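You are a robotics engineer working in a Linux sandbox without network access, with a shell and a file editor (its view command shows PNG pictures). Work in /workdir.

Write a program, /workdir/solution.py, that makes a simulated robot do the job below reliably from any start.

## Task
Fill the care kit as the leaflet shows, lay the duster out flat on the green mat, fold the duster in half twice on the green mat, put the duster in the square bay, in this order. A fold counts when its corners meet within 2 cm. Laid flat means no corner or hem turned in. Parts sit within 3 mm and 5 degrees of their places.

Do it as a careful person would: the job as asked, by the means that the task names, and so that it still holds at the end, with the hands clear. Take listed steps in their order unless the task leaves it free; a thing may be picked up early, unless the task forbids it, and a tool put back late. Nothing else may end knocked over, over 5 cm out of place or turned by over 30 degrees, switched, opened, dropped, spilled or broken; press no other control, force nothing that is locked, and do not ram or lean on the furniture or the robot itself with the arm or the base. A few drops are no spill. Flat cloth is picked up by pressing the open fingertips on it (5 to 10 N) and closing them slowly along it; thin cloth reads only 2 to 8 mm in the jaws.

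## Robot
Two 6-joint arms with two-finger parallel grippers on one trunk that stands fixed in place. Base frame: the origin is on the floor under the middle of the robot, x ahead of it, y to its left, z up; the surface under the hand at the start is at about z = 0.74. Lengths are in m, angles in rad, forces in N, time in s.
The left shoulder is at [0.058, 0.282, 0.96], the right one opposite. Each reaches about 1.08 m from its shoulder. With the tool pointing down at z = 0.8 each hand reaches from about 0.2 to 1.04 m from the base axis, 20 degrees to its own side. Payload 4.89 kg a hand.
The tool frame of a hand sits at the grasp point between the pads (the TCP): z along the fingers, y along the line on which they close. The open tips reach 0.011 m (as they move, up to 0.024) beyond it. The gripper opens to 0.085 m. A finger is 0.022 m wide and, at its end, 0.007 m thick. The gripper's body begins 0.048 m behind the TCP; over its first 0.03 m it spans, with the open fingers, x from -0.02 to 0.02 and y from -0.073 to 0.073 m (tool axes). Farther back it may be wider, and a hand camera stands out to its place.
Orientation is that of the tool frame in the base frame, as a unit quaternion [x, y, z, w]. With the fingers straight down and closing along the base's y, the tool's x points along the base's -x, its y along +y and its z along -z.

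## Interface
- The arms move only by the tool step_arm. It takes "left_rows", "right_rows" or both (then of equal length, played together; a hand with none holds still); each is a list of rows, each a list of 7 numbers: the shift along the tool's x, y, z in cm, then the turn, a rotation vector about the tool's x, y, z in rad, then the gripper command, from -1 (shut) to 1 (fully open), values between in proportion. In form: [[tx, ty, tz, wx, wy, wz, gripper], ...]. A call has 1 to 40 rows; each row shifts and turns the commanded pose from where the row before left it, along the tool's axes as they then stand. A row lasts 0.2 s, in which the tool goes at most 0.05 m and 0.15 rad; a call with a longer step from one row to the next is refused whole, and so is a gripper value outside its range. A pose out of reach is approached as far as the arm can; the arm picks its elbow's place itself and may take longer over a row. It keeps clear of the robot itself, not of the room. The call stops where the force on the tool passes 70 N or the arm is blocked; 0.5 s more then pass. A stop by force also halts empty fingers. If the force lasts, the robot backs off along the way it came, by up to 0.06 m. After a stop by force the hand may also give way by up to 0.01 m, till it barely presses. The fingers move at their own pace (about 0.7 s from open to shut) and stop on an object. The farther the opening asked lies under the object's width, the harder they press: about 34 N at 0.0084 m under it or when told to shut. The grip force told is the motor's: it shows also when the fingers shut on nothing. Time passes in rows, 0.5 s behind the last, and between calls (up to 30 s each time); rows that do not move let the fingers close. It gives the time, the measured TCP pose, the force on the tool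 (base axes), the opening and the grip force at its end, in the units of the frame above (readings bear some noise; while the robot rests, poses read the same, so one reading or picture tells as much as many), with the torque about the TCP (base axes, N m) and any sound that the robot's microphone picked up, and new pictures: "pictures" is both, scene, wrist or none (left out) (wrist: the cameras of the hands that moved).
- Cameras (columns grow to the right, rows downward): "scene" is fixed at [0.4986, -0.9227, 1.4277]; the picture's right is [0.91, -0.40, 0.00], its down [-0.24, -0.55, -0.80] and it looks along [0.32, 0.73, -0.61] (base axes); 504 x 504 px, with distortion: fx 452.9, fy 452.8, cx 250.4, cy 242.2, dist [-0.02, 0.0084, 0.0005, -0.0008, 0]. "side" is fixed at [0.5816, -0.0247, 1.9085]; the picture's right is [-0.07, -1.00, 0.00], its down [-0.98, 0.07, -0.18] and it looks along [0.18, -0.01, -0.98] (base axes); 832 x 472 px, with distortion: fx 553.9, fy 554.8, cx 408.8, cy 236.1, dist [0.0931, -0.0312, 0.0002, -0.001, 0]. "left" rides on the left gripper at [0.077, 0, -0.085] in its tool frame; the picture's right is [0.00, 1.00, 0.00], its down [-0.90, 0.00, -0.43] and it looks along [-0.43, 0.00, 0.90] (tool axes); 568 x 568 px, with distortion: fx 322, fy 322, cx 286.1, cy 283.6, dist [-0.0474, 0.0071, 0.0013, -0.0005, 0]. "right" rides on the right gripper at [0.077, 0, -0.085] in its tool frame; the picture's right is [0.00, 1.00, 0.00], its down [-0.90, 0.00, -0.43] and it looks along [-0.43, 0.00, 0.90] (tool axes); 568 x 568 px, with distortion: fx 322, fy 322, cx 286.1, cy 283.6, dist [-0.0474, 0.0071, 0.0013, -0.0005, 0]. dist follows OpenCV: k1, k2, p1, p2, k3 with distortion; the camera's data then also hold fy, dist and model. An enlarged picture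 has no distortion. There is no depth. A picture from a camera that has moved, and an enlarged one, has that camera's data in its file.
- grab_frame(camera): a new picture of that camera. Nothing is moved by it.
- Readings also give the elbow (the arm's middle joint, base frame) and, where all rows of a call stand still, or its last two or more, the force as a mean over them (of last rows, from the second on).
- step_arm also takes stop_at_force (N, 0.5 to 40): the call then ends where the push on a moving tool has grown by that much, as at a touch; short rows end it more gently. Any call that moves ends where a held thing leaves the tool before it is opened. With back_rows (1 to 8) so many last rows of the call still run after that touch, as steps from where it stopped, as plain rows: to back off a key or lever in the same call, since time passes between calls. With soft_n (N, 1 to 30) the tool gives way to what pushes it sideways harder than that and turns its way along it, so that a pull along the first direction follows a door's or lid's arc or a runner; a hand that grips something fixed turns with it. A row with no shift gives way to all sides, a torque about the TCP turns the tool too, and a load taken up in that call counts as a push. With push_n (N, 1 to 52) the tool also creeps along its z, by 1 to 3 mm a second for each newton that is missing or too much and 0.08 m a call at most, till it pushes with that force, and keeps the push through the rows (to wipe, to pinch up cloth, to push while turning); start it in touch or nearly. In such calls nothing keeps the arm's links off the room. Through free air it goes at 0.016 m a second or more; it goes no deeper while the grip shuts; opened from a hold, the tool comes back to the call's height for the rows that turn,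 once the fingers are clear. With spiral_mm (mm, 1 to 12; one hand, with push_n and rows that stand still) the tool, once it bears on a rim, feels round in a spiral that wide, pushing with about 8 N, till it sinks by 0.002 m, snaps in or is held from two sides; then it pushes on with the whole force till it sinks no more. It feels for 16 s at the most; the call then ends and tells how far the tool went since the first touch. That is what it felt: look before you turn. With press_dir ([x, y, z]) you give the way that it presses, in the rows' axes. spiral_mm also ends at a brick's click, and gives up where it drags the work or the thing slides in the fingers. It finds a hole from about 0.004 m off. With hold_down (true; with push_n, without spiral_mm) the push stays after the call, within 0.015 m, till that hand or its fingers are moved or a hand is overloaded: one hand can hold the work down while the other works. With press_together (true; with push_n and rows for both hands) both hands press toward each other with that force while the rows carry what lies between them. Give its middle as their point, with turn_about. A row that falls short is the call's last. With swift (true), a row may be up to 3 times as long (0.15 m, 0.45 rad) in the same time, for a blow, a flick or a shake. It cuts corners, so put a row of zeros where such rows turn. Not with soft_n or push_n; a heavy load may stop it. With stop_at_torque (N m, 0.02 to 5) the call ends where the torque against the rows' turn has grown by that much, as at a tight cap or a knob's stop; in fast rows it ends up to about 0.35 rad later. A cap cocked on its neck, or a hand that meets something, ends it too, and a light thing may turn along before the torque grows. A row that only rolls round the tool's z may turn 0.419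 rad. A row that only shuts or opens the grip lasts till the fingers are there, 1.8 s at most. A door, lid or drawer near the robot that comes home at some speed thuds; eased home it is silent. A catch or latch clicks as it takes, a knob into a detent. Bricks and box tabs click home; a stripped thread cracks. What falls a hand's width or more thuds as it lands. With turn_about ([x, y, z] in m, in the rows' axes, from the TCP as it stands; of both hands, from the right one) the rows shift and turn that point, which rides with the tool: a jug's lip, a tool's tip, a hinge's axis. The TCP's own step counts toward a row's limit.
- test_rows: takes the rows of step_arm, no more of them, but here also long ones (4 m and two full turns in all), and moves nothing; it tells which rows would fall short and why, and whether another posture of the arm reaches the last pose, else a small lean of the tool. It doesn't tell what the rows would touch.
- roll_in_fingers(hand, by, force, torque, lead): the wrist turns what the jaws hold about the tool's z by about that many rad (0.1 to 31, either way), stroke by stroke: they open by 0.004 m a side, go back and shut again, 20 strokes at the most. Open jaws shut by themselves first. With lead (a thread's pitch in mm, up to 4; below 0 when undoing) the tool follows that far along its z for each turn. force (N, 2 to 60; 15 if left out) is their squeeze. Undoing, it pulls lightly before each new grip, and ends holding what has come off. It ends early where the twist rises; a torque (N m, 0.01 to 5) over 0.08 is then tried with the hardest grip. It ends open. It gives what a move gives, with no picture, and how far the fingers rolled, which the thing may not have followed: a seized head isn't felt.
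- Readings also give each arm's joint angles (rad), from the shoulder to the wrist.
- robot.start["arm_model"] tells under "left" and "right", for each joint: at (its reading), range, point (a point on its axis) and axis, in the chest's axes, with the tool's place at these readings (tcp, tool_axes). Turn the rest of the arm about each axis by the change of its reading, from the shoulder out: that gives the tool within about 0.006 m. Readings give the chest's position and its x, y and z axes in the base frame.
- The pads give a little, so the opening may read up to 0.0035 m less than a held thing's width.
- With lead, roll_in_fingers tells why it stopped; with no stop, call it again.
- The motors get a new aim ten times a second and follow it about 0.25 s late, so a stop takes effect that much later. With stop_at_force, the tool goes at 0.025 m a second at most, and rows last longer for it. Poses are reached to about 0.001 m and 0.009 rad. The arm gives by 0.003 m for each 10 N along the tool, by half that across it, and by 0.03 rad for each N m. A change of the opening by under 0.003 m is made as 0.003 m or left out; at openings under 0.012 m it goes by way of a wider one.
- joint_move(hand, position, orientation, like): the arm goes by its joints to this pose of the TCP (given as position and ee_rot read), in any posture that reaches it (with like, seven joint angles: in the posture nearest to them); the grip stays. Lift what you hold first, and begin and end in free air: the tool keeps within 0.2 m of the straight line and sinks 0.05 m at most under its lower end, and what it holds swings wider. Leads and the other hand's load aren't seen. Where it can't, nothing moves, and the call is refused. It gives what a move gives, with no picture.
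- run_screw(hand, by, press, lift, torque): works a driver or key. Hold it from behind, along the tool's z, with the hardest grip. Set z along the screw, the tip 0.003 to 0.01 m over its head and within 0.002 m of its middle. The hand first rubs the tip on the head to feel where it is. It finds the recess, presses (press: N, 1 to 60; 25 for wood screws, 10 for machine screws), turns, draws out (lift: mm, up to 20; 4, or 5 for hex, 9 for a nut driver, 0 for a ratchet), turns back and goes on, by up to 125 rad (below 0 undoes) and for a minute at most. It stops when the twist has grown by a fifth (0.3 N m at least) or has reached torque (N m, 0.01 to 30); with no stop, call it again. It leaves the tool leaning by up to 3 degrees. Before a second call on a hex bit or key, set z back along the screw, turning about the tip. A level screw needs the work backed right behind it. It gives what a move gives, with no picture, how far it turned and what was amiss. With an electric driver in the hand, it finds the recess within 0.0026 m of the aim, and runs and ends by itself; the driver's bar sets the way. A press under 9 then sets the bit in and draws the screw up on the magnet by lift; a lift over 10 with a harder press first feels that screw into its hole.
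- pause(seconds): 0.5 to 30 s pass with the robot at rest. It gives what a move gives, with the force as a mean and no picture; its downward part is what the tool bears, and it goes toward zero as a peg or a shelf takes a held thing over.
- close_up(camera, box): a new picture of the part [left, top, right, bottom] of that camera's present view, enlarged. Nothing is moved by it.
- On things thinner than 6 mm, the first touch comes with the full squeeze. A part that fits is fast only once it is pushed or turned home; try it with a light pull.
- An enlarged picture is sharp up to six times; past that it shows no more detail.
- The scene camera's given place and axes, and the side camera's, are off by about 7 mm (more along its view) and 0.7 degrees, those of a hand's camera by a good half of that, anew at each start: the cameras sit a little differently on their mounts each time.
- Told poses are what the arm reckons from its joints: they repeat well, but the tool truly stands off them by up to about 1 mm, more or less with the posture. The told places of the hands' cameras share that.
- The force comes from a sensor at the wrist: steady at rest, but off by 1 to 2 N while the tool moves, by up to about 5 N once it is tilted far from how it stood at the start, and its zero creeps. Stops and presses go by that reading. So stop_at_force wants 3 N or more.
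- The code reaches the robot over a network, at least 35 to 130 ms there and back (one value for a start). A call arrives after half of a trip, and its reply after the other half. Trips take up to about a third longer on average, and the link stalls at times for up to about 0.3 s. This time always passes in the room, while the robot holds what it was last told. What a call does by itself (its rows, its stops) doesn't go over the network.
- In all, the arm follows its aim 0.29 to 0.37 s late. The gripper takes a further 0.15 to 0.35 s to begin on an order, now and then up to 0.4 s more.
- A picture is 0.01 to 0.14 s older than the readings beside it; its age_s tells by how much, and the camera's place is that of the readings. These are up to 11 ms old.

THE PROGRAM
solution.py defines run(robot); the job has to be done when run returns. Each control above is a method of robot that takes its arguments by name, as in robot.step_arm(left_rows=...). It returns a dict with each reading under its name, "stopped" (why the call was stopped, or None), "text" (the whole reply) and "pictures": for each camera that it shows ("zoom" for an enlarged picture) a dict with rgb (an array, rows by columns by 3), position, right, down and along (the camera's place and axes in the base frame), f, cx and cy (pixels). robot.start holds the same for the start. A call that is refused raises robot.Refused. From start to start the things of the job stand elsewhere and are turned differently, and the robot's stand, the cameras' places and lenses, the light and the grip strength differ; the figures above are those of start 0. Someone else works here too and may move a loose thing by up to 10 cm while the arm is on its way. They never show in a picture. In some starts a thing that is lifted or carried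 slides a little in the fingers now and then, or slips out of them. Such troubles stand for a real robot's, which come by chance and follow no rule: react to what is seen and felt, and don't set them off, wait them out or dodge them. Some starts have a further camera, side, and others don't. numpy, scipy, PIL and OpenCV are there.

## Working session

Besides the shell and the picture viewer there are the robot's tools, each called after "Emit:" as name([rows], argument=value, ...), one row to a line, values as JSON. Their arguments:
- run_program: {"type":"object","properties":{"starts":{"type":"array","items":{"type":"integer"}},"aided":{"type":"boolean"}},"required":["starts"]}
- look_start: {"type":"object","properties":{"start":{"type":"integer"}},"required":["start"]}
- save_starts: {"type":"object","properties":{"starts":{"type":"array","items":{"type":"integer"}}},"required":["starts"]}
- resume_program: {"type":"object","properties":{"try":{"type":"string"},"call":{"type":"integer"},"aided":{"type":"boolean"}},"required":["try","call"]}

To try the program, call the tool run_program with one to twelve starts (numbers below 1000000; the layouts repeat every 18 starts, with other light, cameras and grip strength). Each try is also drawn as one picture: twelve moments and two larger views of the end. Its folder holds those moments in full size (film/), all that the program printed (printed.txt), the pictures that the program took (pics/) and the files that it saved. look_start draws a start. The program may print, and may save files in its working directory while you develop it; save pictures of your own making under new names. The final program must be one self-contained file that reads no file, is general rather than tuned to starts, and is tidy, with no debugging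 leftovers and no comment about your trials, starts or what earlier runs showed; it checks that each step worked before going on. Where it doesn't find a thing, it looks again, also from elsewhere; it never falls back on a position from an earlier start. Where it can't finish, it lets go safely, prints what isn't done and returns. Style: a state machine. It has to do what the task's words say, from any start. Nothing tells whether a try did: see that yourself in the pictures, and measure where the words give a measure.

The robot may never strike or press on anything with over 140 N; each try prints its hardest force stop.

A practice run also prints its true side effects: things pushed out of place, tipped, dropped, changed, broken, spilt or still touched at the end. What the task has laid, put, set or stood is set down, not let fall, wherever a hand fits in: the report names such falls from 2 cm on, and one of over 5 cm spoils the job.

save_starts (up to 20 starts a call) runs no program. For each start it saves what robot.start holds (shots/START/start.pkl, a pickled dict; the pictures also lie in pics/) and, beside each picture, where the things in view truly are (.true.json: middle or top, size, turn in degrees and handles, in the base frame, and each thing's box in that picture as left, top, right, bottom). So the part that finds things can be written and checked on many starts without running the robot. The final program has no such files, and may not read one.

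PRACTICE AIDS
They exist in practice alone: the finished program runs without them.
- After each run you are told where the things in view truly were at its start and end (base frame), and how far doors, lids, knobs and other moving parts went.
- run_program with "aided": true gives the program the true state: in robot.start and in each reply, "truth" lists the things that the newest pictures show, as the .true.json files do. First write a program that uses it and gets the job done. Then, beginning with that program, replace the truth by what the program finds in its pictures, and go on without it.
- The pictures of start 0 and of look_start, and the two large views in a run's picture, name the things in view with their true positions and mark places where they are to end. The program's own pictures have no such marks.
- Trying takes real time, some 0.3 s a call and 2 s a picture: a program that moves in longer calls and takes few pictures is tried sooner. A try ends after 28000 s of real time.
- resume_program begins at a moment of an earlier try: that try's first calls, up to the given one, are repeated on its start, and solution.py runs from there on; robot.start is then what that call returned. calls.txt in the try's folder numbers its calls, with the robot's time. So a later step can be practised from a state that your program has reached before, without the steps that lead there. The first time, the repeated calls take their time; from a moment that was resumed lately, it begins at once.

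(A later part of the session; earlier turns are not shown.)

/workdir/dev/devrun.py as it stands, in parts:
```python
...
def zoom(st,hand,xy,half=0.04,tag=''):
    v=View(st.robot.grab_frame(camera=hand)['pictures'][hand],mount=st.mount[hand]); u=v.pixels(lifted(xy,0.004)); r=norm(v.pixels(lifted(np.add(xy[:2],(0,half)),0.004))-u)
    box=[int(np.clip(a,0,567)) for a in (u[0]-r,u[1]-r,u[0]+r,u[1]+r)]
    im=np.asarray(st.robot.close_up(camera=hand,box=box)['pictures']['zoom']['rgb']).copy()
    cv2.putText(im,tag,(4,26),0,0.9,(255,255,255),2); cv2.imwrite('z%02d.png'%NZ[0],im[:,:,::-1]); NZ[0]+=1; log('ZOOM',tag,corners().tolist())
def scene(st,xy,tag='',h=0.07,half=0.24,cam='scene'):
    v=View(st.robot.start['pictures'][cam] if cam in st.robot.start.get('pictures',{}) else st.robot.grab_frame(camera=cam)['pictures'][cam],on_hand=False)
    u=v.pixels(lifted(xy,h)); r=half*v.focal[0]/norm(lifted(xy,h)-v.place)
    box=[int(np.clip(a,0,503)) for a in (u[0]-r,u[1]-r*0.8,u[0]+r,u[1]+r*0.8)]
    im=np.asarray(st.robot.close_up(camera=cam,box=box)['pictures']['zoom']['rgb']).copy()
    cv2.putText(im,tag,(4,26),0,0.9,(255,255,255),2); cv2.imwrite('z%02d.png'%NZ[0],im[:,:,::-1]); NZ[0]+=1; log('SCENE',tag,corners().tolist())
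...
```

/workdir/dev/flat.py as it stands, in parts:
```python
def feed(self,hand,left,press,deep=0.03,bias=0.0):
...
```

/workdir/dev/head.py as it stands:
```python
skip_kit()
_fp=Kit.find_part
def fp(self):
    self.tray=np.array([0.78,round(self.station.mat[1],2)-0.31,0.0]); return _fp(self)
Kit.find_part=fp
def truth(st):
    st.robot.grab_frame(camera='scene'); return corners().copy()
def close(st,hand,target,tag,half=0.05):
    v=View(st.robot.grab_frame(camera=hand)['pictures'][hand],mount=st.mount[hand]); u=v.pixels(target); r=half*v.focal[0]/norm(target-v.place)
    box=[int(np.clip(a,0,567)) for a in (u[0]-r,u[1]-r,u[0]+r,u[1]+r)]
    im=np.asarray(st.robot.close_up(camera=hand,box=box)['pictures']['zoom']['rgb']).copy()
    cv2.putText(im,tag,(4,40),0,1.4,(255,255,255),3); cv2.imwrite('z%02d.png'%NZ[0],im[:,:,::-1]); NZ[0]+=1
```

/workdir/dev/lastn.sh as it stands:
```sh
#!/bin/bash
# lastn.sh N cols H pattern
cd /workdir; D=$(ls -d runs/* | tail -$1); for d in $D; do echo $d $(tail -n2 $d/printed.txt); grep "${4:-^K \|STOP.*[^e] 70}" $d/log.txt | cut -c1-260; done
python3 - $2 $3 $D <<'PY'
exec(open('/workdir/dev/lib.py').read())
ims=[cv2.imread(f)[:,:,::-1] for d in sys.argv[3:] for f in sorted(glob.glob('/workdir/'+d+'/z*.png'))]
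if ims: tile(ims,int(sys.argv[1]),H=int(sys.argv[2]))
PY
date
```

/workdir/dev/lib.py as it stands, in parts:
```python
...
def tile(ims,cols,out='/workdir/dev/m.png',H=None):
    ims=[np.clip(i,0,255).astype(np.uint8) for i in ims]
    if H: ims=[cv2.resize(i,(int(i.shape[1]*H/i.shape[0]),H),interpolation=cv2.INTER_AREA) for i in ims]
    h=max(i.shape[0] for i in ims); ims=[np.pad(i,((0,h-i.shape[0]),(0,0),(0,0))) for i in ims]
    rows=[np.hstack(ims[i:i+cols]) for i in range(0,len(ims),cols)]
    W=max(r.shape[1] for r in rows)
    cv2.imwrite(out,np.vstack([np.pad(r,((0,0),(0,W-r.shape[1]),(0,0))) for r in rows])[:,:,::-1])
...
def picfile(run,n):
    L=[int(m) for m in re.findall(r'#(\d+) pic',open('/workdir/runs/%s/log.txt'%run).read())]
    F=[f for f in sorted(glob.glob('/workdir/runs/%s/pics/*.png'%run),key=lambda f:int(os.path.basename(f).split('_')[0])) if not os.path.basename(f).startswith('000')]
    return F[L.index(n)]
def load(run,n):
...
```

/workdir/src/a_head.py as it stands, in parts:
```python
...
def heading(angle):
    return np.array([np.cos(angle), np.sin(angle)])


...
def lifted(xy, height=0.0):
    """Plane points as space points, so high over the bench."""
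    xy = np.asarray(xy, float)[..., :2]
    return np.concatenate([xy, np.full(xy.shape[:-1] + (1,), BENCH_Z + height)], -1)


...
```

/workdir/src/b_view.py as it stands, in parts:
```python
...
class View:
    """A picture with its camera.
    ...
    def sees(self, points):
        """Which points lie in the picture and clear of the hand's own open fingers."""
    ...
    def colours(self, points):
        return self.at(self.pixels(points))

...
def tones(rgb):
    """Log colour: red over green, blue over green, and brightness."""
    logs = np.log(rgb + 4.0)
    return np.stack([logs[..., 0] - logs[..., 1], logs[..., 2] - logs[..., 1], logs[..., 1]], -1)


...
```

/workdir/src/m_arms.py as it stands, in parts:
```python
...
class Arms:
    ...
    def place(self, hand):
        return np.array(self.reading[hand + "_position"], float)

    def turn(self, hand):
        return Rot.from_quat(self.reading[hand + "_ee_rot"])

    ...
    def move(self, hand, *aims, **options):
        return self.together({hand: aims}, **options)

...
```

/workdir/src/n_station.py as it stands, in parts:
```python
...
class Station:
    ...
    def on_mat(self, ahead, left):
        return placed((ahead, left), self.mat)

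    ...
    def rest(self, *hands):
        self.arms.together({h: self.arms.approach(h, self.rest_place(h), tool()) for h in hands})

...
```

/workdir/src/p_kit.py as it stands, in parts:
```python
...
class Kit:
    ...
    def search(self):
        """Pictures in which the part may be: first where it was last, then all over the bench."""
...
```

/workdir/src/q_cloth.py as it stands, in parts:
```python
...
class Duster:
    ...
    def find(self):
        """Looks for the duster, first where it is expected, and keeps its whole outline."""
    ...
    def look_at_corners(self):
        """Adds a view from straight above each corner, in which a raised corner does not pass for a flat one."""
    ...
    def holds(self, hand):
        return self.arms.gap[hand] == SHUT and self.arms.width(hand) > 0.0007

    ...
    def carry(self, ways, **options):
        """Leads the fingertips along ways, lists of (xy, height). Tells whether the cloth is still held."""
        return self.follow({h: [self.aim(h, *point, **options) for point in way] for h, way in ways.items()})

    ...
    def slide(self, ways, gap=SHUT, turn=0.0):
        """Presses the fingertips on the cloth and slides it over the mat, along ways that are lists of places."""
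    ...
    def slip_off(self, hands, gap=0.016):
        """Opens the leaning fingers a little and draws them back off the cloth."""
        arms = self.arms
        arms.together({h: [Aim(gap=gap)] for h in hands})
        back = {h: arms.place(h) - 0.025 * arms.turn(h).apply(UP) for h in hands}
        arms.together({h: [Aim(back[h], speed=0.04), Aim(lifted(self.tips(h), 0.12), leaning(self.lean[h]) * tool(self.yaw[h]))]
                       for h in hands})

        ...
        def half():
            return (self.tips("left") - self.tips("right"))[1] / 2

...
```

View /workdir/dev/m.png

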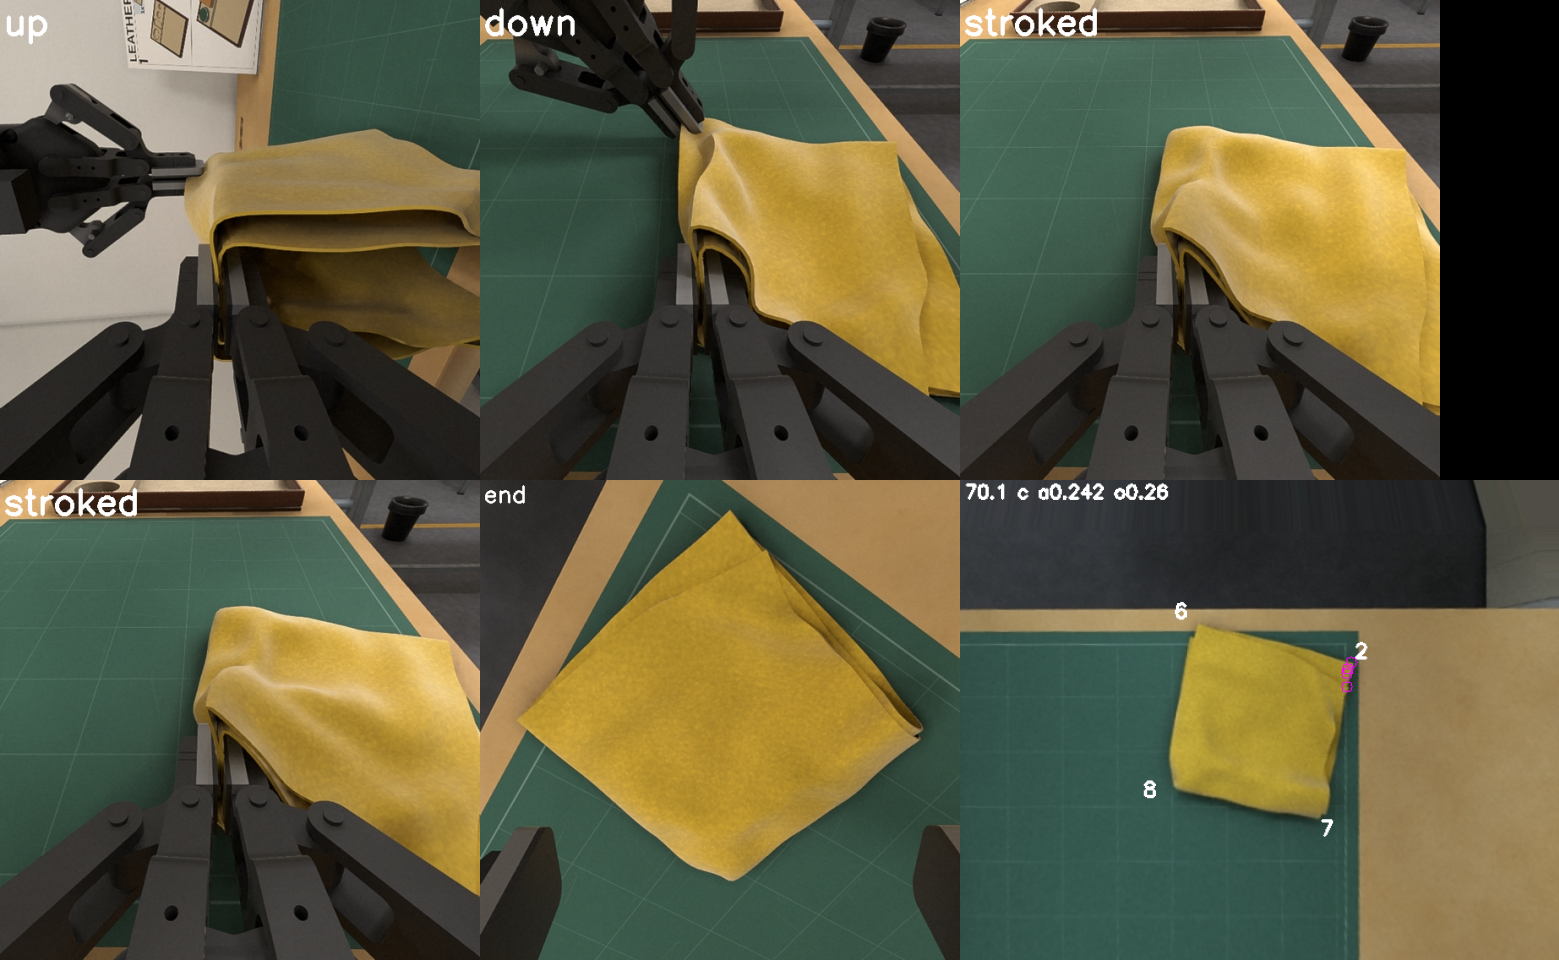

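```bash
cd /workdir; cat >> dev/flat.py <<'E'
def turn_strip(self):
    du,st,shape=self.duster,self.station,self.duster.shape
    st.rest('right'); du.yaw['left']=shape.pose[2]; self.lane=np.clip(-st.mat[1]-0.03,-0.07,0.03)
    du.expected=st.on_mat(-0.025,self.lane)
    du.slide({'left':np.linspace(shape.pose[:2],du.expected,4)},gap=0.08,turn=st.mat[2]-shape.pose[2]-np.pi/2)
def flip(self):
    du,st,shape=self.duster,self.station,self.duster.shape; A=du.arms
    ahead=heading(st.mat[2]); tab=V.get('tab',0.03)
    goal=feed(self,'right',self.lane,V.get('press',0.07),tab)
    st.rest('left')
    if goal is None or not du.holds('right'): log('K feed failed'); du.slip_off(['right']); return self.start_over
    P=V.get('back',0.05); x0=st.edge-0.004-P; span=2*shape.half[0]-2*tab; x1=x0+span+V.get('corr',0.0); E=V.get('endlean',0.35)
    def go(*pts,speed=0.06): return du.carry({'right':[(st.on_mat(x,self.lane),z,l*ahead) for x,z,l in pts]},speed=speed)
    done=go((x0+0.003,0.012,1.25))
    HOOK('back',None)
    done=done and go((x0+0.18*span,0.27*span,0.75),(x0+0.5*span,0.5*span,0.0))
    HOOK('apex',None)
    done=done and go((x0+0.8*span,0.25*span,-E),(x1,0.02,-E),(x1,0.011,-E))
    HOOK('down',None)
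    A.move('right',Aim(gap=0.02)); back=A.place('right')-0.035*A.turn('right').apply(UP)+0.015*np.append(ahead,0)
    A.move('right',Aim(back,speed=0.04),Aim(back+0.06*UP))
    du.expected=st.on_mat(x1-0.045,self.lane); log('K done',done)
E
cat > dev/exp.py <<'E'
exec(open('/workdir/dev/head.py').read()); exec(open('/workdir/dev/flat.py').read())
def run(robot):
    global HOOK
    st,du,sp,fo=job(robot,'044_start70'); A=du.arms
    def HOOK(tag,p):
        if tag in('shut','apex','down'): scene(st,st.on_mat(-0.11,fo.lane),tag,0.04,0.2)
        elif tag=='back': log('K',tag,truth(st).tolist())
    st.rest(*HANDS); du.expected=st.on_mat(-0.1,0); du.find()
    turn_strip(fo); du.find()
    flip(fo); du.find(); du.look_at_corners(); zoom(st,'left',du.shape.middle,0.11,'end'); os.system('cp s01.png z08.png; cp s02.png z09.png')
E
```

```text
(no output)
```

Emit:
resume_program(try="044_start70", call=127, aided=true)

```text
start 70: the program ran to its end; ended at 420 s after 45 calls; force stops 0; side effects: none; picture: runs/059_start70/film.png
truly, at the start (base frame, m): wax tin middle [0.688, 0.094, 0.753], turned -40.0 degrees; horsehair brush middle [0.665, 0.326, 0.756], turned -100.0 degrees; balm bottle middle [0.746, 0.391, 0.779], turned -36.0 degrees; edge slicker middle [0.801, 0.233, 0.771], turned -13.0 degrees; duster middle [0.927, 0.148, 0.759], its own corners [[0.879, 0.251, 0.741], [0.914, 0.148, 0.741], [1.045, 0.085, 0.747], [0.855, 0.149, 0.741]], 25% lying open; green mat top [0.79, -0.11, 0.74], turned -90.0 degrees; square bay top [0.738, -0.42, 0.745], turned -90.0 degrees; care kit tray middle [0.78, -0.42, 0.751], turned -90.0 degrees; door lever middle [0.389, 0.672, 1.021], turned to -0.0 degrees (shut 0.0, open 40.0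); care kit leaflet middle [1.147, -0.379, 0.873], turned -95.0 degrees
truly, at the end (base frame, m): wax tin middle [0.62, 0.444, 0.753], turned 50.0 degrees; horsehair brush middle [0.665, 0.326, 0.756], turned -100.0 degrees; balm bottle middle [0.746, 0.391, 0.779], turned -36.0 degrees; edge slicker middle [0.69, 0.446, 0.771], turned 78.0 degrees; duster middle [0.721, -0.079, 0.746], its own corners [[0.782, -0.012, 0.755], [0.778, -0.01, 0.754], [0.797, -0.013, 0.741], [0.792, -0.009, 0.741]], 27% lying open; green mat top [0.79, -0.11, 0.74], turned -90.0 degrees; square bay top [0.738, -0.42, 0.745], turned -90.0 degrees; care kit tray middle [0.78, -0.42, 0.751], turned -90.0 degrees
truly, parts that move: door lever turns from 0 (shut) to 40 (open) degrees: -0 at the start, -0 to -0 on the way, -0 at the end
```

```bash
cd /workdir; dev/lastn.sh 1 3 440 '^K \|SHAPE\|STOP.*limit\|TEXT\|SCENE\|<flip'
```

```text
runs/059_start70
SHAPE 0  area 0.494 open 0.51 top 0.753 box [0.6951, -0.0897, -0.0057] [148.0, 295.0] flaw 4 cuts [1, 4, 2, 6] D [9, 6, 295, 291, 300, 286] corners [[0.623, -0.24, 0.744], [0.626, -0.231, 0.744], [0.628, 0.06, 0.741], [0.624, 0.055, 0.741]]
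SHAPE 1  area 0.489 open 0.51 top 0.753 box [0.7677, -0.0788, 0.0555] [295.0, 146.0] flaw 2 cuts [3, 2, 6, 2] D [10, 6, 292, 286, 296, 282] corners [[0.613, -0.016, 0.744], [0.623, -0.018, 0.744], [0.909, -0.003, 0.741], [0.904, 0.001, 0.741]]
   #12 t=356/67 rest<feed<flip  l[0.6198, 0.2907, 0.9797] F[0.2, 0.3, 0.2] w80.4 
   #13 t=361/73 hover<feed<flip  r[0.5283, -0.0814, 0.7566] F[1.3, -1.0, 2.0] w35.6 
   #14 t=363/74 feed<flip {'stop_at_force': 6} r[0.5483, -0.0801, 0.7568] F[1.4, -1.3, 1.4] w35.6 
   #15 t=368/79 hover<slide<feed<flip  l[0.6893, -0.0855, 0.7839] F[-0.2, 0.6, 0.6] w80.4 
   #16 t=371/84 slide<feed<flip {'stop_at_force': 3} l[0.6899, -0.0834, 0.7546] F[-0.9, 1.0, 3.1] w80.4 
   #17 t=374/96 slide<feed<flip {'push_n': 4} l[0.6124, -0.0793, 0.7543] F[2.0, 0.5, 4.9] w80.8 
   #18 t=375/104 slide<feed<flip  l[0.6118, -0.0795, 0.8133] F[0.0, 0.7, -0.4] w80.4 
   #19 t=378/118 feed<flip  r[0.5473, -0.0802, 0.7443] F[1.1, -1.2, 2.5] w9.6 
SCENE shut [[0.542, -0.014, 0.728], [0.552, -0.015, 0.731], [0.839, -0.01, 0.741], [0.835, -0.007, 0.741]]
   #22 t=384/139 rest<flip  l[0.6205, 0.29, 0.9812] F[0.1, 0.1, 0.0] w80.4 
K back [[0.497, -0.017, 0.73], [0.508, -0.019, 0.732], [0.797, -0.013, 0.741], [0.792, -0.009, 0.741]]
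SCENE apex [[0.629, -0.015, 0.881], [0.636, -0.015, 0.861], [0.796, -0.013, 0.741], [0.792, -0.009, 0.741]]
SCENE down [[0.777, -0.016, 0.77], [0.772, -0.011, 0.767], [0.796, -0.013, 0.741], [0.792, -0.009, 0.741]]
K done True
SHAPE 2  area 0.252 open 0.27 top 0.761 box [0.7231, -0.0819, 0.0054] [149.0, 149.0] flaw 2 cuts [4, 1, 5, 5] D [5, 6, 17, 23, 21, 19] corners [[0.782, -0.012, 0.755], [0.778, -0.01, 0.754], [0.797, -0.013, 0.741], [0.792, -0.009, 0.741]]
SHAPE 2 c area 0.250 open 0.27 top 0.761 box [0.7228, -0.0817, 0.0096] [148.0, 148.0] flaw 2 cuts [1, 3, 4, 3] D [5, 6, 17, 23, 21, 19] corners [[0.782, -0.012, 0.755], [0.778, -0.01, 0.754], [0.797, -0.013, 0.741], [0.792, -0.009, 0.741]]
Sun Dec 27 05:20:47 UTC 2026
```

View /workdir/dev/m.png

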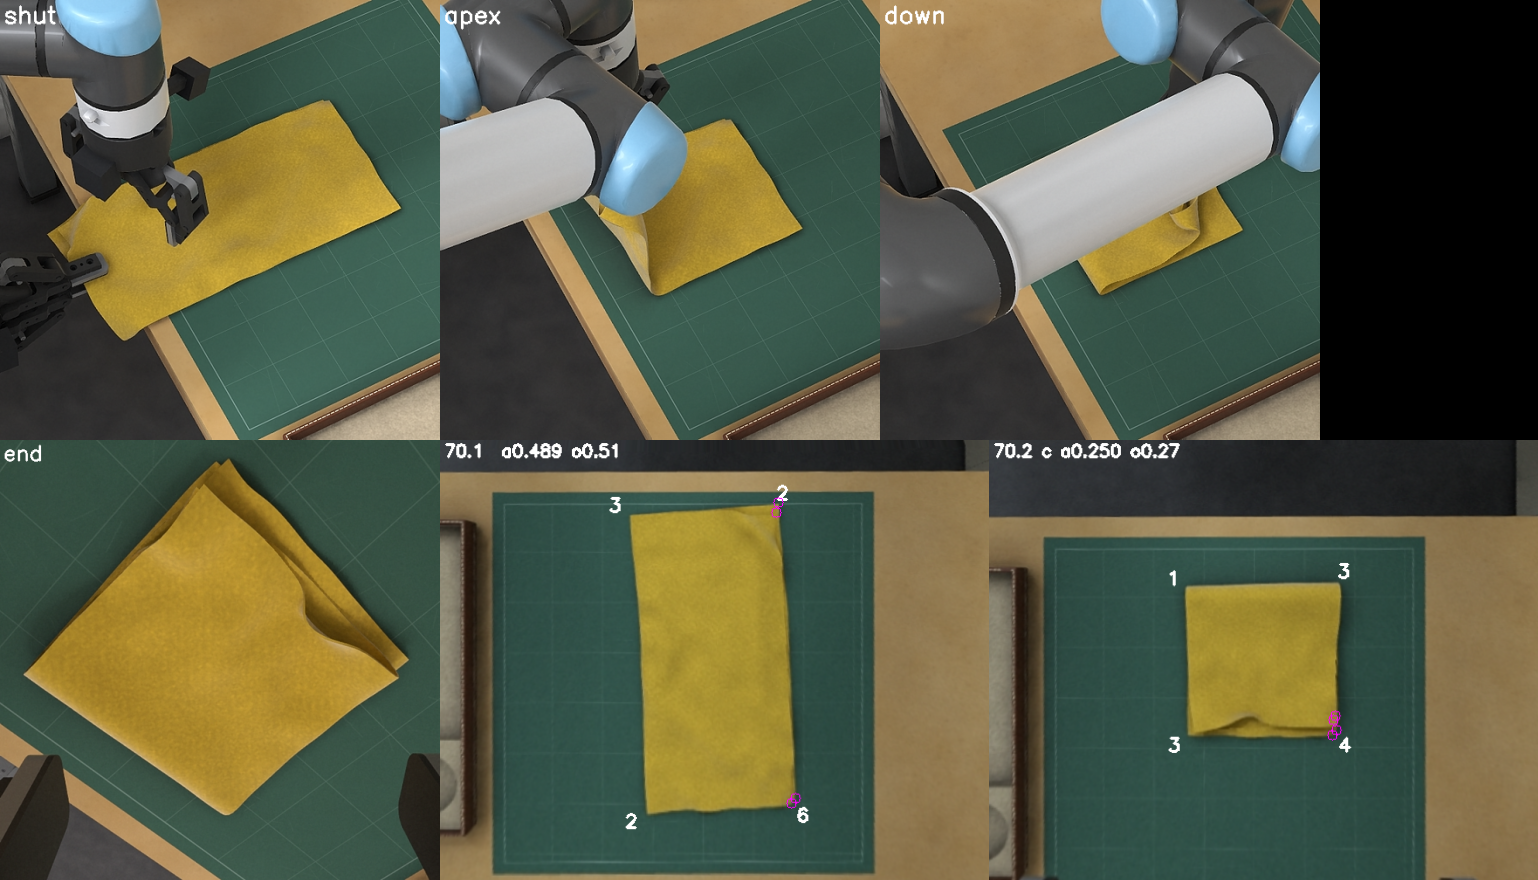

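```bash
cd /workdir; grep -n "carry<go" runs/059_start70/log.txt | cut -c1-200; cat dev/exp48.py | head -40; cat src/b_view.py; grep -v "^   #" runs/051_start88/log.txt | cut -c1-200 | head; cat runs/051_start88/log.txt | cut -c1-160 | head -30
```

```text
25:   #23 t=385/147 follow<carry<go  r[0.5014, -0.08, 0.7597] F[1.4, -0.9, 0.8] w9.6 
29:   #25 t=389/172 follow<carry<go  r[0.6392, -0.0806, 0.8823] F[-0.4, -0.2, -0.3] w3.2 
33:   #28 t=393/199 follow<carry<go  r[0.766, -0.0798, 0.7733] F[-0.4, -1.1, 0.1] w3.6 
skip_kit(); V.update(rounds=12,restarts=0,slack=0.012)
_fp=Kit.find_part
def fp(self):
    self.tray=np.array([0.78,round(self.station.mat[1],2)-0.31,0.0]); return _fp(self)
Kit.find_part=fp
def truth(st,hand='left'):
    st.robot.grab_frame(camera='scene'); return corners().copy()
def chords(K): return [round(1000*norm(K[i]-K[j])) for i,j in ((0,1),(1,2),(2,3),(3,0))],np.round(1000*(K[:,2]-.741)).astype(int).tolist()
_f1=Folding.fold_once
def f1(self):
    du,st=self.duster,self.station; sh=du.shape; K0=corners().copy()
    C=[min(sh.tips,key=lambda t:norm(t.xy-b.xy)).xy for b in sh.box_corners()]   # far-left, near-left, near-right, far-right
    mode=START%2
    for l,r in (((0,2),(1,3)) if mode else ((0,1),(2,3))):
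        a,b=C[l],C[r]; u=unit(a-b); sa,sb=a+0.026*unit(sh.pose[:2]-a),b+0.026*unit(sh.pose[:2]-b)
        st.rest(*HANDS); du.face('left',sa,across(u),-u); du.face('right',sb,across(u),u)
        du.slide({'left':sa,'right':sb},{'left':sa+0.012*u,'right':sb-0.012*u})
    st.rest(*HANDS); du.find(); du.look_at_corners()
    log('STRETCH','diag' if mode else 'side',chords(K0),'->',chords(corners()))
    return _f1(self)
Folding.fold_once=f1
VAR=[dict(),dict(force=18),dict(force=5),dict(gap=.045),dict(force=18,gap=.045),dict(stay=.95,gap=.05,tilt=.02),dict(stagger=True),dict(gap=.08),dict(steps=10),dict(force=28,gap=.055)]
def pinch2(du,P,force=9,steps=4,stagger=False,far=None,**k):
    A=du.arms
    for hand,other in zip(HANDS,HANDS[::-1]): du.face(hand,P[hand].xy,P[hand].closing,P[other].xy-P[hand].xy)
    if not du.hover({h:du.aim(h,p.xy,0.02,gap=p.gap,level=True) for h,p in P.items()}): return None
    A.together({h:[du.aim(h,p.xy,0.003,gap=p.gap,level=True,speed=CREEP)] for h,p in P.items()},stop_at_force=4)
    def stroke(h):
        p=P[h]; way=p.gap-0.013; shift=np.append((p.stay*way/2+0.0005)*p.closing,0.0)
        return [Aim(A.place(h)+s*shift,gap=p.gap-s*way) for s in np.arange(1,steps+1)/steps]+[Aim(gap=SHUT,rows=2)]
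    T={}
    for hs in ([[far],[HANDS[far=='left']]] if stagger else [HANDS]):
        A.together({h:[Aim(rows=2)] for h in hs},push_n=force)
        for h in hs: T[h]=(A.reading[h+'_ft_torque'][0],A.force(h)[2])
        A.together({h:stroke(h) for h in hs},push_n=force)
    return T
_f2=Folding.fold_again
def f2(self):
    du,st=self.duster,self.station; A=du.arms; sh=du.shape
    near,far=HANDS if st.mat[1]<0 else HANDS[::-1]


# ---------------------------------------------------------------- pictures

class View:
    """A picture with its camera.

    mount corrects the camera's told place (shift and turn, in its own axes); bench is the tone
    in which this camera shows the bench.
    """

    def __init__(self, picture, on_hand=True, mount=None, bench=None):
        self.rgb = np.asarray(picture["rgb"], np.float32)
        self.tone = tones(cv2.GaussianBlur(self.rgb, (0, 0), 0.8)) - (0.0 if bench is None else bench)
        self.likeness = {}
        self.told_place = np.asarray(picture["position"], float)
        self.told_axes = np.column_stack([picture[k] for k in ("right", "down", "along")])
        self.focal = np.array([picture["f"], picture.get("fy", picture["f"])], float)
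        self.centre = np.array([picture["cx"], picture["cy"]], float)
        self.dist = np.asarray(picture.get("dist", np.zeros(5)), float)
        self.on_hand = on_hand
        self.set_mount(np.zeros(6) if mount is None else mount)

    def set_mount(self, mount):
        self.place = self.told_place + self.told_axes @ mount[:3]
        self.axes = self.told_axes @ Rot.from_rotvec(mount[3:]).as_matrix()

    def _slopes(self, points):
        local = (np.asarray(points, float) - self.place) @ self.axes
        return local[..., :2] / np.maximum(local[..., 2:], 1e-3)

    def pixels(self, points):
        slopes = np.clip(self._slopes(points), -2, 2)
        x, y = slopes[..., 0], slopes[..., 1]
        k1, k2, p1, p2, k3 = self.dist
        r2 = x * x + y * y
        k = 1 + r2 * (k1 + r2 * (k2 + r2 * k3))
        bent = np.stack([x * k + 2 * p1 * x * y + p2 * (r2 + 2 * x * x),
                         y * k + p1 * (r2 + 2 * y * y) + 2 * p2 * x * y], -1)
        return bent * self.focal + self.centre

    def sees(self, points):
        """Which points lie in the picture and clear of the hand's own open fingers."""
        uv, slopes = self.pixels(points), self._slopes(points)
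        rows, columns = self.rgb.shape[:2]
        seen = (uv > 1).all(-1) & (uv < (columns - 2, rows - 2)).all(-1)
        seen &= (np.abs(slopes) < 1.5).all(-1)
        if self.on_hand:
            seen &= (slopes[..., 1] < 0.11) | (np.abs(slopes[..., 0]) < 0.27) & (slopes[..., 1] < 0.55)
        return seen

    def at(self, uv, image=None):
        """Interpolated picture values at these pixels."""
        image = self.rgb if image is None else image
        flat = np.asarray(uv, np.float32).reshape(-1, 2)
        padded = np.pad(flat, ((0, -len(flat) % 1024), (0, 0))).reshape(-1, 1024, 2)
        values = cv2.remap(image, padded, None, cv2.INTER_LINEAR, borderMode=cv2.BORDER_REPLICATE)
        return values.reshape(-1, *image.shape[2:])[:len(flat)].reshape(uv.shape[:-1] + image.shape[2:])

    def colours(self, points):
        return self.at(self.pixels(points))

    def onto(self, uv, z):
        """Where the rays through these pixels meet the level z."""
        slopes = cv2.undistortPoints(((uv - self.centre) / self.focal).reshape(-1, 1, 2),
                                     np.eye(3), self.dist).reshape(-1, 2)
        rays = np.column_stack([slopes, np.ones(len(slopes))]) @ self.axes.T
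        return self.place[:2] + rays[:, :2] * ((z - self.place[2]) / rays[:, 2])[:, None]


class Plan:
    """A patch of the bench seen from straight above: rows run along x, columns along y."""

    def __init__(self, centre, half_x, half_y, cell):
        self.cell = cell
        self.origin = np.asarray(centre[:2], float) - (half_x, half_y)
        shape = int(2 * half_x / cell) + 1, int(2 * half_y / cell) + 1
        self.xy = self.origin + cell * np.moveaxis(np.indices(shape), 0, -1)

    def draw(self, view, height=0.0):
        points = lifted(self.xy, height)
        return view.colours(points), view.sees(points)

    def cells(self, xy):
        index = np.rint((np.asarray(xy) - self.origin) / self.cell).astype(int)
        index = np.clip(index, 0, np.subtract(self.xy.shape[:2], 1))
        return index[..., 0], index[..., 1]

    def outline(self, mask):
        """The outer border of the mask's largest piece, anticlockwise as seen from above."""
        borders, _ = cv2.findContours(mask.astype(np.uint8), cv2.RETR_EXTERNAL, cv2.CHAIN_APPROX_NONE)
        border = self.origin + self.cell * max(borders, key=cv2.contourArea)[:, 0, ::-1]
        return border if cv2.contourArea(border.astype(np.float32), True) > 0 else border[::-1]


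RED, BLUE, LIGHT = np.eye(3)


def tones(rgb):
    """Log colour: red over green, blue over green, and brightness."""
    logs = np.log(rgb + 4.0)
    return np.stack([logs[..., 0] - logs[..., 1], logs[..., 2] - logs[..., 1], logs[..., 1]], -1)


def is_green(rgb):
    tone = tones(rgb)
    return (tone[..., 0] < -0.22) & (tone[..., 1] < 0.12) & (rgb[..., 1] > 25)


def is_wood(rgb):
    tone = tones(rgb)
    return ((tone[..., 0] > 0.1) & (tone[..., 0] < 0.48) & (tone[..., 1] < -0.28)
            & (tone[..., 1] > -0.85) & (rgb[..., 0] > 70))


def largest(mask):
    labels, count = ndimage.label(mask)
    if not count:
        return mask
    return labels == 1 + np.argmax(np.bincount(labels.ravel())[1:])


def disc(radius):
    return cv2.getStructuringElement(cv2.MORPH_ELLIPSE, (2 * radius + 1, 2 * radius + 1))


def morph(mask, operation, radius):
    return cv2.morphologyEx(mask.astype(np.uint8), operation, disc(radius)) > 0


def find_steps(view, image, points, normals, reach):
    """Looks across each space point, within reach along its plane normal, for a rise in image.

    Gives the pixels of the steepest rises and their slopes, zero where there is none.
    """
    centre = view.pixels(points)
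    way = view.pixels(points + 0.001 * np.pad(normals, ((0, 0), (0, 1)))) - centre
    span = int(np.ceil(min(reach * 2000 * np.median(norm(way)), 200))) + 4
    offsets = np.arange(-span, span + 1) / 2
    uv = centre[:, None] + unit(way)[:, None] * offsets[:, None]
    beside = unit(across(way))[:, None, None] * np.arange(-2, 3)[:, None]
    profile = view.at(uv[:, :, None] + beside, image.astype(np.float32)).mean(2)
    score = ndimage.gaussian_filter1d(profile, 2.0, axis=1, order=1, mode="nearest")
    peak = 1 + np.argmax(score[:, 1:-1], axis=1)
    rows = np.arange(len(points))
    before, top, after = (score[rows, peak + k] for k in (-1, 0, 1))
    shift = np.clip(0.5 * (before - after) / np.minimum(before - 2 * top + after, -1e-6), -1, 1)
    edge = centre + unit(way) * (offsets[peak] + shift / 2)[:, None]
    return edge, np.where(view.sees(points) & (top >= before) & (top >= after), top, 0.0)


# ---------------------------------------------------------------- the mat

def spot_mat(views):
    """Rough pose of the green mat from any pictures, or None."""
    plan = Plan((0.8, 0.0), 0.45, 0.8, 0.005)
    votes = np.zeros(plan.xy.shape[:2], np.float32)
    for view in views:
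        rgb, seen = plan.draw(view)
        votes += seen * (is_green(rgb) * 1.0 - is_wood(rgb))
    size = int(MAT_SIDE / plan.cell)
    best, pose = 0.25 * size * size, None
    for yaw in np.radians(np.arange(-44, 45, 2)):
        stencil = np.zeros((2 * size + 1, 2 * size + 1), np.float32)
        cv2.fillConvexPoly(stencil, cv2.boxPoints(((size, size), (size, size), -np.degrees(yaw))).round().astype(int), 1)
        score = cv2.filter2D(votes, -1, stencil * size * size / stencil.sum(), borderType=cv2.BORDER_CONSTANT)
        if score.max() > best:
            best = score.max()
            pose = np.append(plan.xy[np.unravel_index(score.argmax(), score.shape)], yaw)
    return pose


def fit_mat(views, pose, mount=None):
    """Fits the mat's edges. Without a given mount, the camera's mount is fitted too.

    Gives (mat pose, mount), or None where too little of the edges is found.
    """
    local, local_normals = box_outline(MAT_SIDE / 2, MAT_SIDE / 2, 70, trim=0.004)
    free = mount is None
    state = np.concatenate([pose, [0.0], np.zeros(6) if free else mount])
    anchor = state[3:].copy()
    give = np.array([0.0005] + [0.004] * 3 + [0.008] * 3) * (1 if free else 1e-3)
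    for reach in (0.025, 0.005, 0.003):
        found = []
        for view in views:
            view.set_mount(state[4:])
            points = lifted(placed(local, state[:3]))
            normals = placed(local_normals, (0, 0, state[2]))
            edge, score = find_steps(view, view.rgb @ (1, 0, -1), points, normals, reach)
            on_bench = view.onto(edge, BENCH_Z)
            good = ((score > 2) & is_green(view.colours(lifted(on_bench - 0.004 * normals)))
                    & is_wood(view.colours(lifted(on_bench + 0.004 * normals))))
            if good.sum() > 10:
                found.append((view, edge[good], local_normals[good]))
        if not found or np.abs(np.concatenate([f[2] for f in found])).sum(0).min() < 20:
            return None

        def misses(s):
            out = [0.0005 * (s[3:] - anchor) / give]
            for view, edge, outward in found:
                view.set_mount(s[4:])
                offset = view.onto(edge, BENCH_Z) - s[:2]
                out.append(np.sum(offset * placed(outward, (0, 0, s[2])), -1) - MAT_SIDE / 2 - s[3])
            return np.concatenate(out)

        state = least_squares(misses, state, loss="soft_l1", f_scale=0.0005, x_scale=0.001, max_nfev=25).x
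    if np.median(np.abs(misses(state))) > 0.001:
        return None
    return state[:3], state[4:]


def fit_bench_edge(views, mat):
    """Where the bench ends on the robot's side, as a distance ahead of the mat's middle; or None."""
    aheads = -MAT_SIDE / 2 - np.arange(0.005, 0.1, 0.0005)
    points = lifted(placed(np.stack(np.meshgrid(aheads, np.linspace(-0.15, 0.15, 31)), -1), mat))
    found = []
    for view in views:
        wood = is_wood(view.colours(points)) | ~view.sees(points)
        found += [aheads[np.argmin(row)] for row in wood if row[0] and not row.all()]
    return np.median(found) if len(found) > 10 else None
fit_mat((V,V,V),[0.79, -0.1, 0.0]) -> ([0.7906, -0.1104, -0.0003],[0.0003, -0.0015, -0.005, -0.0004, -0.0012, 0.0016])
fit_bench_edge((V,V,V),[0.7906, -0.1104, -0.0003]) -> -0.2115
fit_mat((V,V,V),[0.7906, -0.1104, -0.0003]) -> None
fit_mat((V,V,V,V,V,V),[0.7906, -0.1104, -0.0003]) -> None
   #1 t=3/3 rest<make_room<look<calibrate  r[0.6199, -0.5007, 0.9798] F[0.0, 0.3, 0.1] w85.3 
   #2 t=6/9 look<calibrate<calibrate  l[0.7502, -0.0395, 1.0404] F[0.5, 0.5, -0.2] w85.3 
   #3 pic left tin[0.688, 0.094, 0.753] brush[0.665, 0.326, 0.756] bottle[0.746, 0.391, 0.779] slicker[0.801, 0.233, 0.771] tray[0.78, -0.42, 0.751]
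   #4 t=10/15 look<calibrate<calibrate  l[0.7403, 0.0001, 0.9995] F[-0.4, 0.2, 1.0] w85.3 
   #5 pic left tin[0.688, 0.094, 0.753] brush[0.665, 0.326, 0.756] bottle[0.746, 0.391, 0.779] slicker[0.801, 0.233, 0.771] tray[0.78, -0.42, 0.751]
   #6 t=15/23 look<calibrate<calibrate  l[0.6996, 0.04, 0.8897] F[0.1, 0.2, 0.6] w85.3 
   #7 pic left tin[0.688, 0.094, 0.753] brush[0.665, 0.326, 0.756] bottle[0.746, 0.391, 0.779] slicker[0.801, 0.233, 0.771] tray[0.78, -0.42, 0.751]
fit_mat((V,V,V),[0.79, -0.1, 0.0]) -> ([0.7906, -0.1104, -0.0003],[0.0003, -0.0015, -0.005, -0.0004, -0.0012, 0.0016])
fit_bench_edge((V,V,V),[0.7906, -0.1104, -0.0003]) -> -0.2115
   #8 t=18/30 rest<make_room<look<calibrate  l[0.6198, 0.29, 0.9797] F[0.8, 0.2, 0.3] w85.3 
   #9 t=22/34 look<calibrate<calibrate  r[0.7511, -0.1708, 1.0399] F[-0.2, -0.7, -0.7] w85.3 
   #10 pic right tin[0.688, 0.094, 0.753] brush[0.665, 0.326, 0.756] bottle[0.746, 0.391, 0.779] slicker[0.801, 0.233, 0.771] tray[0.78, -0.42, 0.751]
   #11 t=25/41 look<calibrate<calibrate  r[0.7403, -0.2103, 1.0001] F[0.4, 0.0, 0.4] w85.3 
   #12 pic right tin[0.688, 0.094, 0.753] brush[0.665, 0.326, 0.756] bottle[0.746, 0.391, 0.779] slicker[0.801, 0.233, 0.771] tray[0.78, -0.42, 0.751]
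   #13 t=30/52 look<calibrate<calibrate  r[0.7009, -0.2501, 0.8902] F[0.3, -0.1, 0.0] w85.3 
   #14 pic right tin[0.688, 0.094, 0.753] brush[0.665, 0.326, 0.756] bottle[0.746, 0.391, 0.779] slicker[0.801, 0.233, 0.771] tray[0.78, -0.42, 0.751]
fit_mat((V,V,V),[0.7906, -0.1104, -0.0003]) -> None
   #15 t=33/56 look<calibrate<calibrate  r[0.7099, -0.1703, 1.0801] F[0.1, -0.5, -0.3] w85.3 
   #16 pic right tin[0.688, 0.094, 0.753] brush[0.665, 0.326, 0.756] bottle[0.746, 0.391, 0.779] slicker[0.801, 0.233, 0.771] tray[0.78, -0.42, 0.751]
   #17 t=37/62 look<calibrate<calibrate  r[0.701, -0.2109, 1.04] F[0.2, 0.1, 0.2] w85.3 
   #18 pic right tin[0.688, 0.094, 0.753] brush[0.665, 0.326, 0.756] bottle[0.746, 0.391, 0.779] slicker[0.801, 0.233, 0.771] tray[0.78, -0.42, 0.751]
   #19 t=42/70 look<calibrate<calibrate  r[0.6607, -0.2504, 0.9306] F[0.4, -0.1, -0.4] w85.3 
   #20 pic right tin[0.688, 0.094, 0.753] brush[0.665, 0.326, 0.756] bottle[0.746, 0.391, 0.779] slicker[0.801, 0.233, 0.771] tray[0.78, -0.42, 0.751]
fit_mat((V,V,V,V,V,V),[0.7906, -0.1104, -0.0003]) -> None
   #21 t=45/75 rest  l[0.6203, 0.29, 0.981] F[0.7, 0.5, 0.4] w85.3 r[0.6198, -0.5106, 0.9816] F[-0.1, 0.2, -0.2] w85.3 
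```

```bash
cd /workdir; cat > dev/t_cal2.py <<'E'
exec(open('/workdir/dev/lib.py').read())
def raw(run,n):
    f=picfile(run,n); p=json.load(open(f[:-3]+'json')); p['rgb']=cv2.imread(f)[:,:,::-1]; return View(p)
vs=[raw('051_start88',n) for n in (3,10,12,14)]
tile([v.rgb for v in vs],4,H=400)
for v in vs:
    for nm,xy in (('mat',(0.7,-0.15)),('mat',(0.8,-0.2)),('wood',(0.59,-0.15)),('wood',(0.61,-0.33)),('wood',(0.7,0.1))):
        p=lifted(np.array([xy]))
        if v.sees(p)[0]: print(nm,v.colours(p)[0],tones(v.colours(p))[0])
    print()
E
timeout 100 python3 dev/t_cal2.py
```

```text
mat [ 68.0938 100.4844  82.7188] [-0.3711 -0.1864  4.649 ]
mat [64.0938 97.0938 78.    ] [-0.3952 -0.2093  4.616 ]
wood [218.1572 172.1572 111.6553] [ 0.232  -0.4208  5.1714]
wood [198.6582 155.877   99.877 ] [ 0.2371 -0.4312  5.0744]
wood [161.8301 172.7783 145.4551] [-0.0639 -0.1679  5.1749]

mat [ 57.8828 109.668  105.3555] [-0.608  -0.0387  4.7333]
mat [ 55.3271 104.2021  99.873 ] [-0.6009 -0.0408  4.684 ]
wood [189.5381 188.0127 143.5879] [ 0.0079 -0.2631  5.2576]
wood [149.    145.375 107.375] [ 0.024  -0.2936  5.0065]
wood [43.9688 84.2344 74.9688] [-0.6094 -0.1109  4.48  ]

mat [ 53.25   102.8438  98.9854] [-0.6239 -0.0368  4.6714]
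mat [50.543  99.3555 94.6895] [-0.6392 -0.0462  4.6382]
wood [178.9688 175.75   134.9375] [ 0.0177 -0.2575  5.1916]
wood [142.3594 136.5     99.3594] [ 0.0409 -0.307   4.9452]
wood [16.9551 37.2363 30.7988] [-0.6769 -0.1697  3.7193]

mat [ 60.041  113.4375 109.3438] [-0.6064 -0.0355  4.7659]
mat [ 55.     104.8125  99.8125] [-0.6121 -0.047   4.6896]
wood [155.1201 152.1611 113.6562] [ 0.0188 -0.2831  5.0509]
```

View /workdir/dev/m.png

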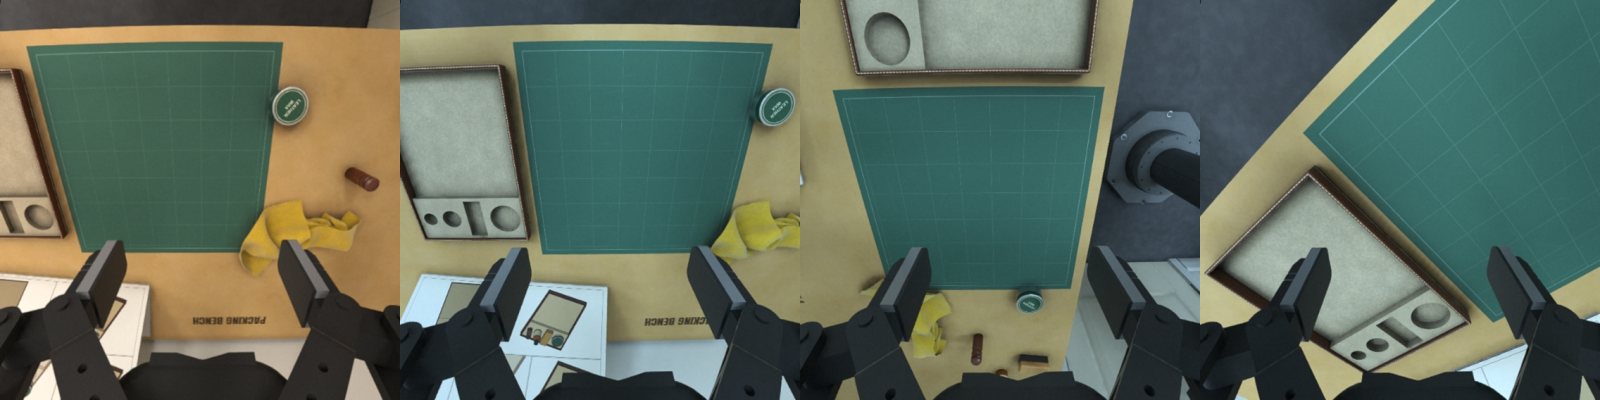

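```bash
cd /workdir; ls shots | wc -l; grep -n "is_wood\|is_green\|\.bench\|\.tone" src/*.py | cut -c1-200; cat > dev/t_cast.py <<'E'
exec(open('/workdir/dev/lib.py').read())
out=[]
for d in sorted(glob.glob('/workdir/runs/*/cal.pkl')):
    C=pickle.load(open(d,'rb')); s=int(re.search(r'start(\d+)',d).group(1))
    for h in HANDS:
        if C['bench'][h] is not None: out.append((s,h,*np.round(C['bench'][h],2)))
out=sorted(set(out)); A=np.array([o[2:] for o in out]); print(len(set(o[:2] for o in out)),A.mean(0),A.std(0),A.min(0),A.max(0))
E
timeout 100 python3 dev/t_cast.py; cat dev/t_cal.py
```

```text
18
src/b_view.py:14:        self.tone = tones(cv2.GaussianBlur(self.rgb, (0, 0), 0.8)) - (0.0 if bench is None else bench)
src/b_view.py:105:def is_green(rgb):
src/b_view.py:110:def is_wood(rgb):
src/b_view.py:160:        votes += seen * (is_green(rgb) * 1.0 - is_wood(rgb))
src/b_view.py:191:            good = ((score > 2) & is_green(view.colours(lifted(on_bench - 0.004 * normals)))
src/b_view.py:192:                    & is_wood(view.colours(lifted(on_bench + 0.004 * normals))))
src/b_view.py:218:        wood = is_wood(view.colours(points)) | ~view.sees(points)
src/c_parts.py:22:        within = [(view.tone @ weights > low) & (view.tone @ weights < high)
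src/d_tray.py:34:    not_felt = ~morph(np.abs(view.tone @ RED + 0.1) < 0.14, cv2.MORPH_OPEN, 3)
src/e_shape.py:12:    red, blue = view.tone @ RED, view.tone @ BLUE
src/n_station.py:12:        self.bench = dict.fromkeys(HANDS)
src/n_station.py:20:        return View(picture, mount=self.mount[hand], bench=self.bench[hand])
src/n_station.py:66:                self.bench[hand] = np.median(tones(rgb[is_wood(rgb)]), 0)
src/p_kit.py:120:                    key=lambda fit: fit[2]) for xy in spot_part(part, view, self.bench_plan())]
137 [ 0.2376 -0.4776  4.921 ] [0.0331 0.0363 0.0979] [ 0.15 -0.57  4.63] [ 0.37 -0.38  5.18]
exec(open('/workdir/dev/lib.py').read())
for i in range(18):
    s=pickle.load(open(f'/workdir/shots/{i}/start.pkl','rb')); t=time.time()
    print(i,spot_mat([View(p,c in HANDS) for c,p in s['pictures'].items() if c!='side']),'%.2f'%(time.time()-t),end='; ')
print()
M={}
for d in sorted(glob.glob('/workdir/runs/010_*')):
    D=pickle.load(open(d+'/data.pkl','rb'))
    pose=spot_mat([View(p,c in HANDS) for c,p in D['start']['pictures'].items()])
    for h in 'rl':
        t=time.time(); r=fit_mat([View(D[h+k]['pic']) for k in '012'],pose)
        r2=fit_mat([View(D[h+k]['pic']) for k in '01'],pose)
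        print(d[-7:],h,r[0],r[1]*1000,(r2[1]-r[1])*1000,'%.2f'%(time.time()-t)); M[d,h]=r
pickle.dump(M,open('/workdir/dev/mounts.pkl','wb'))
```

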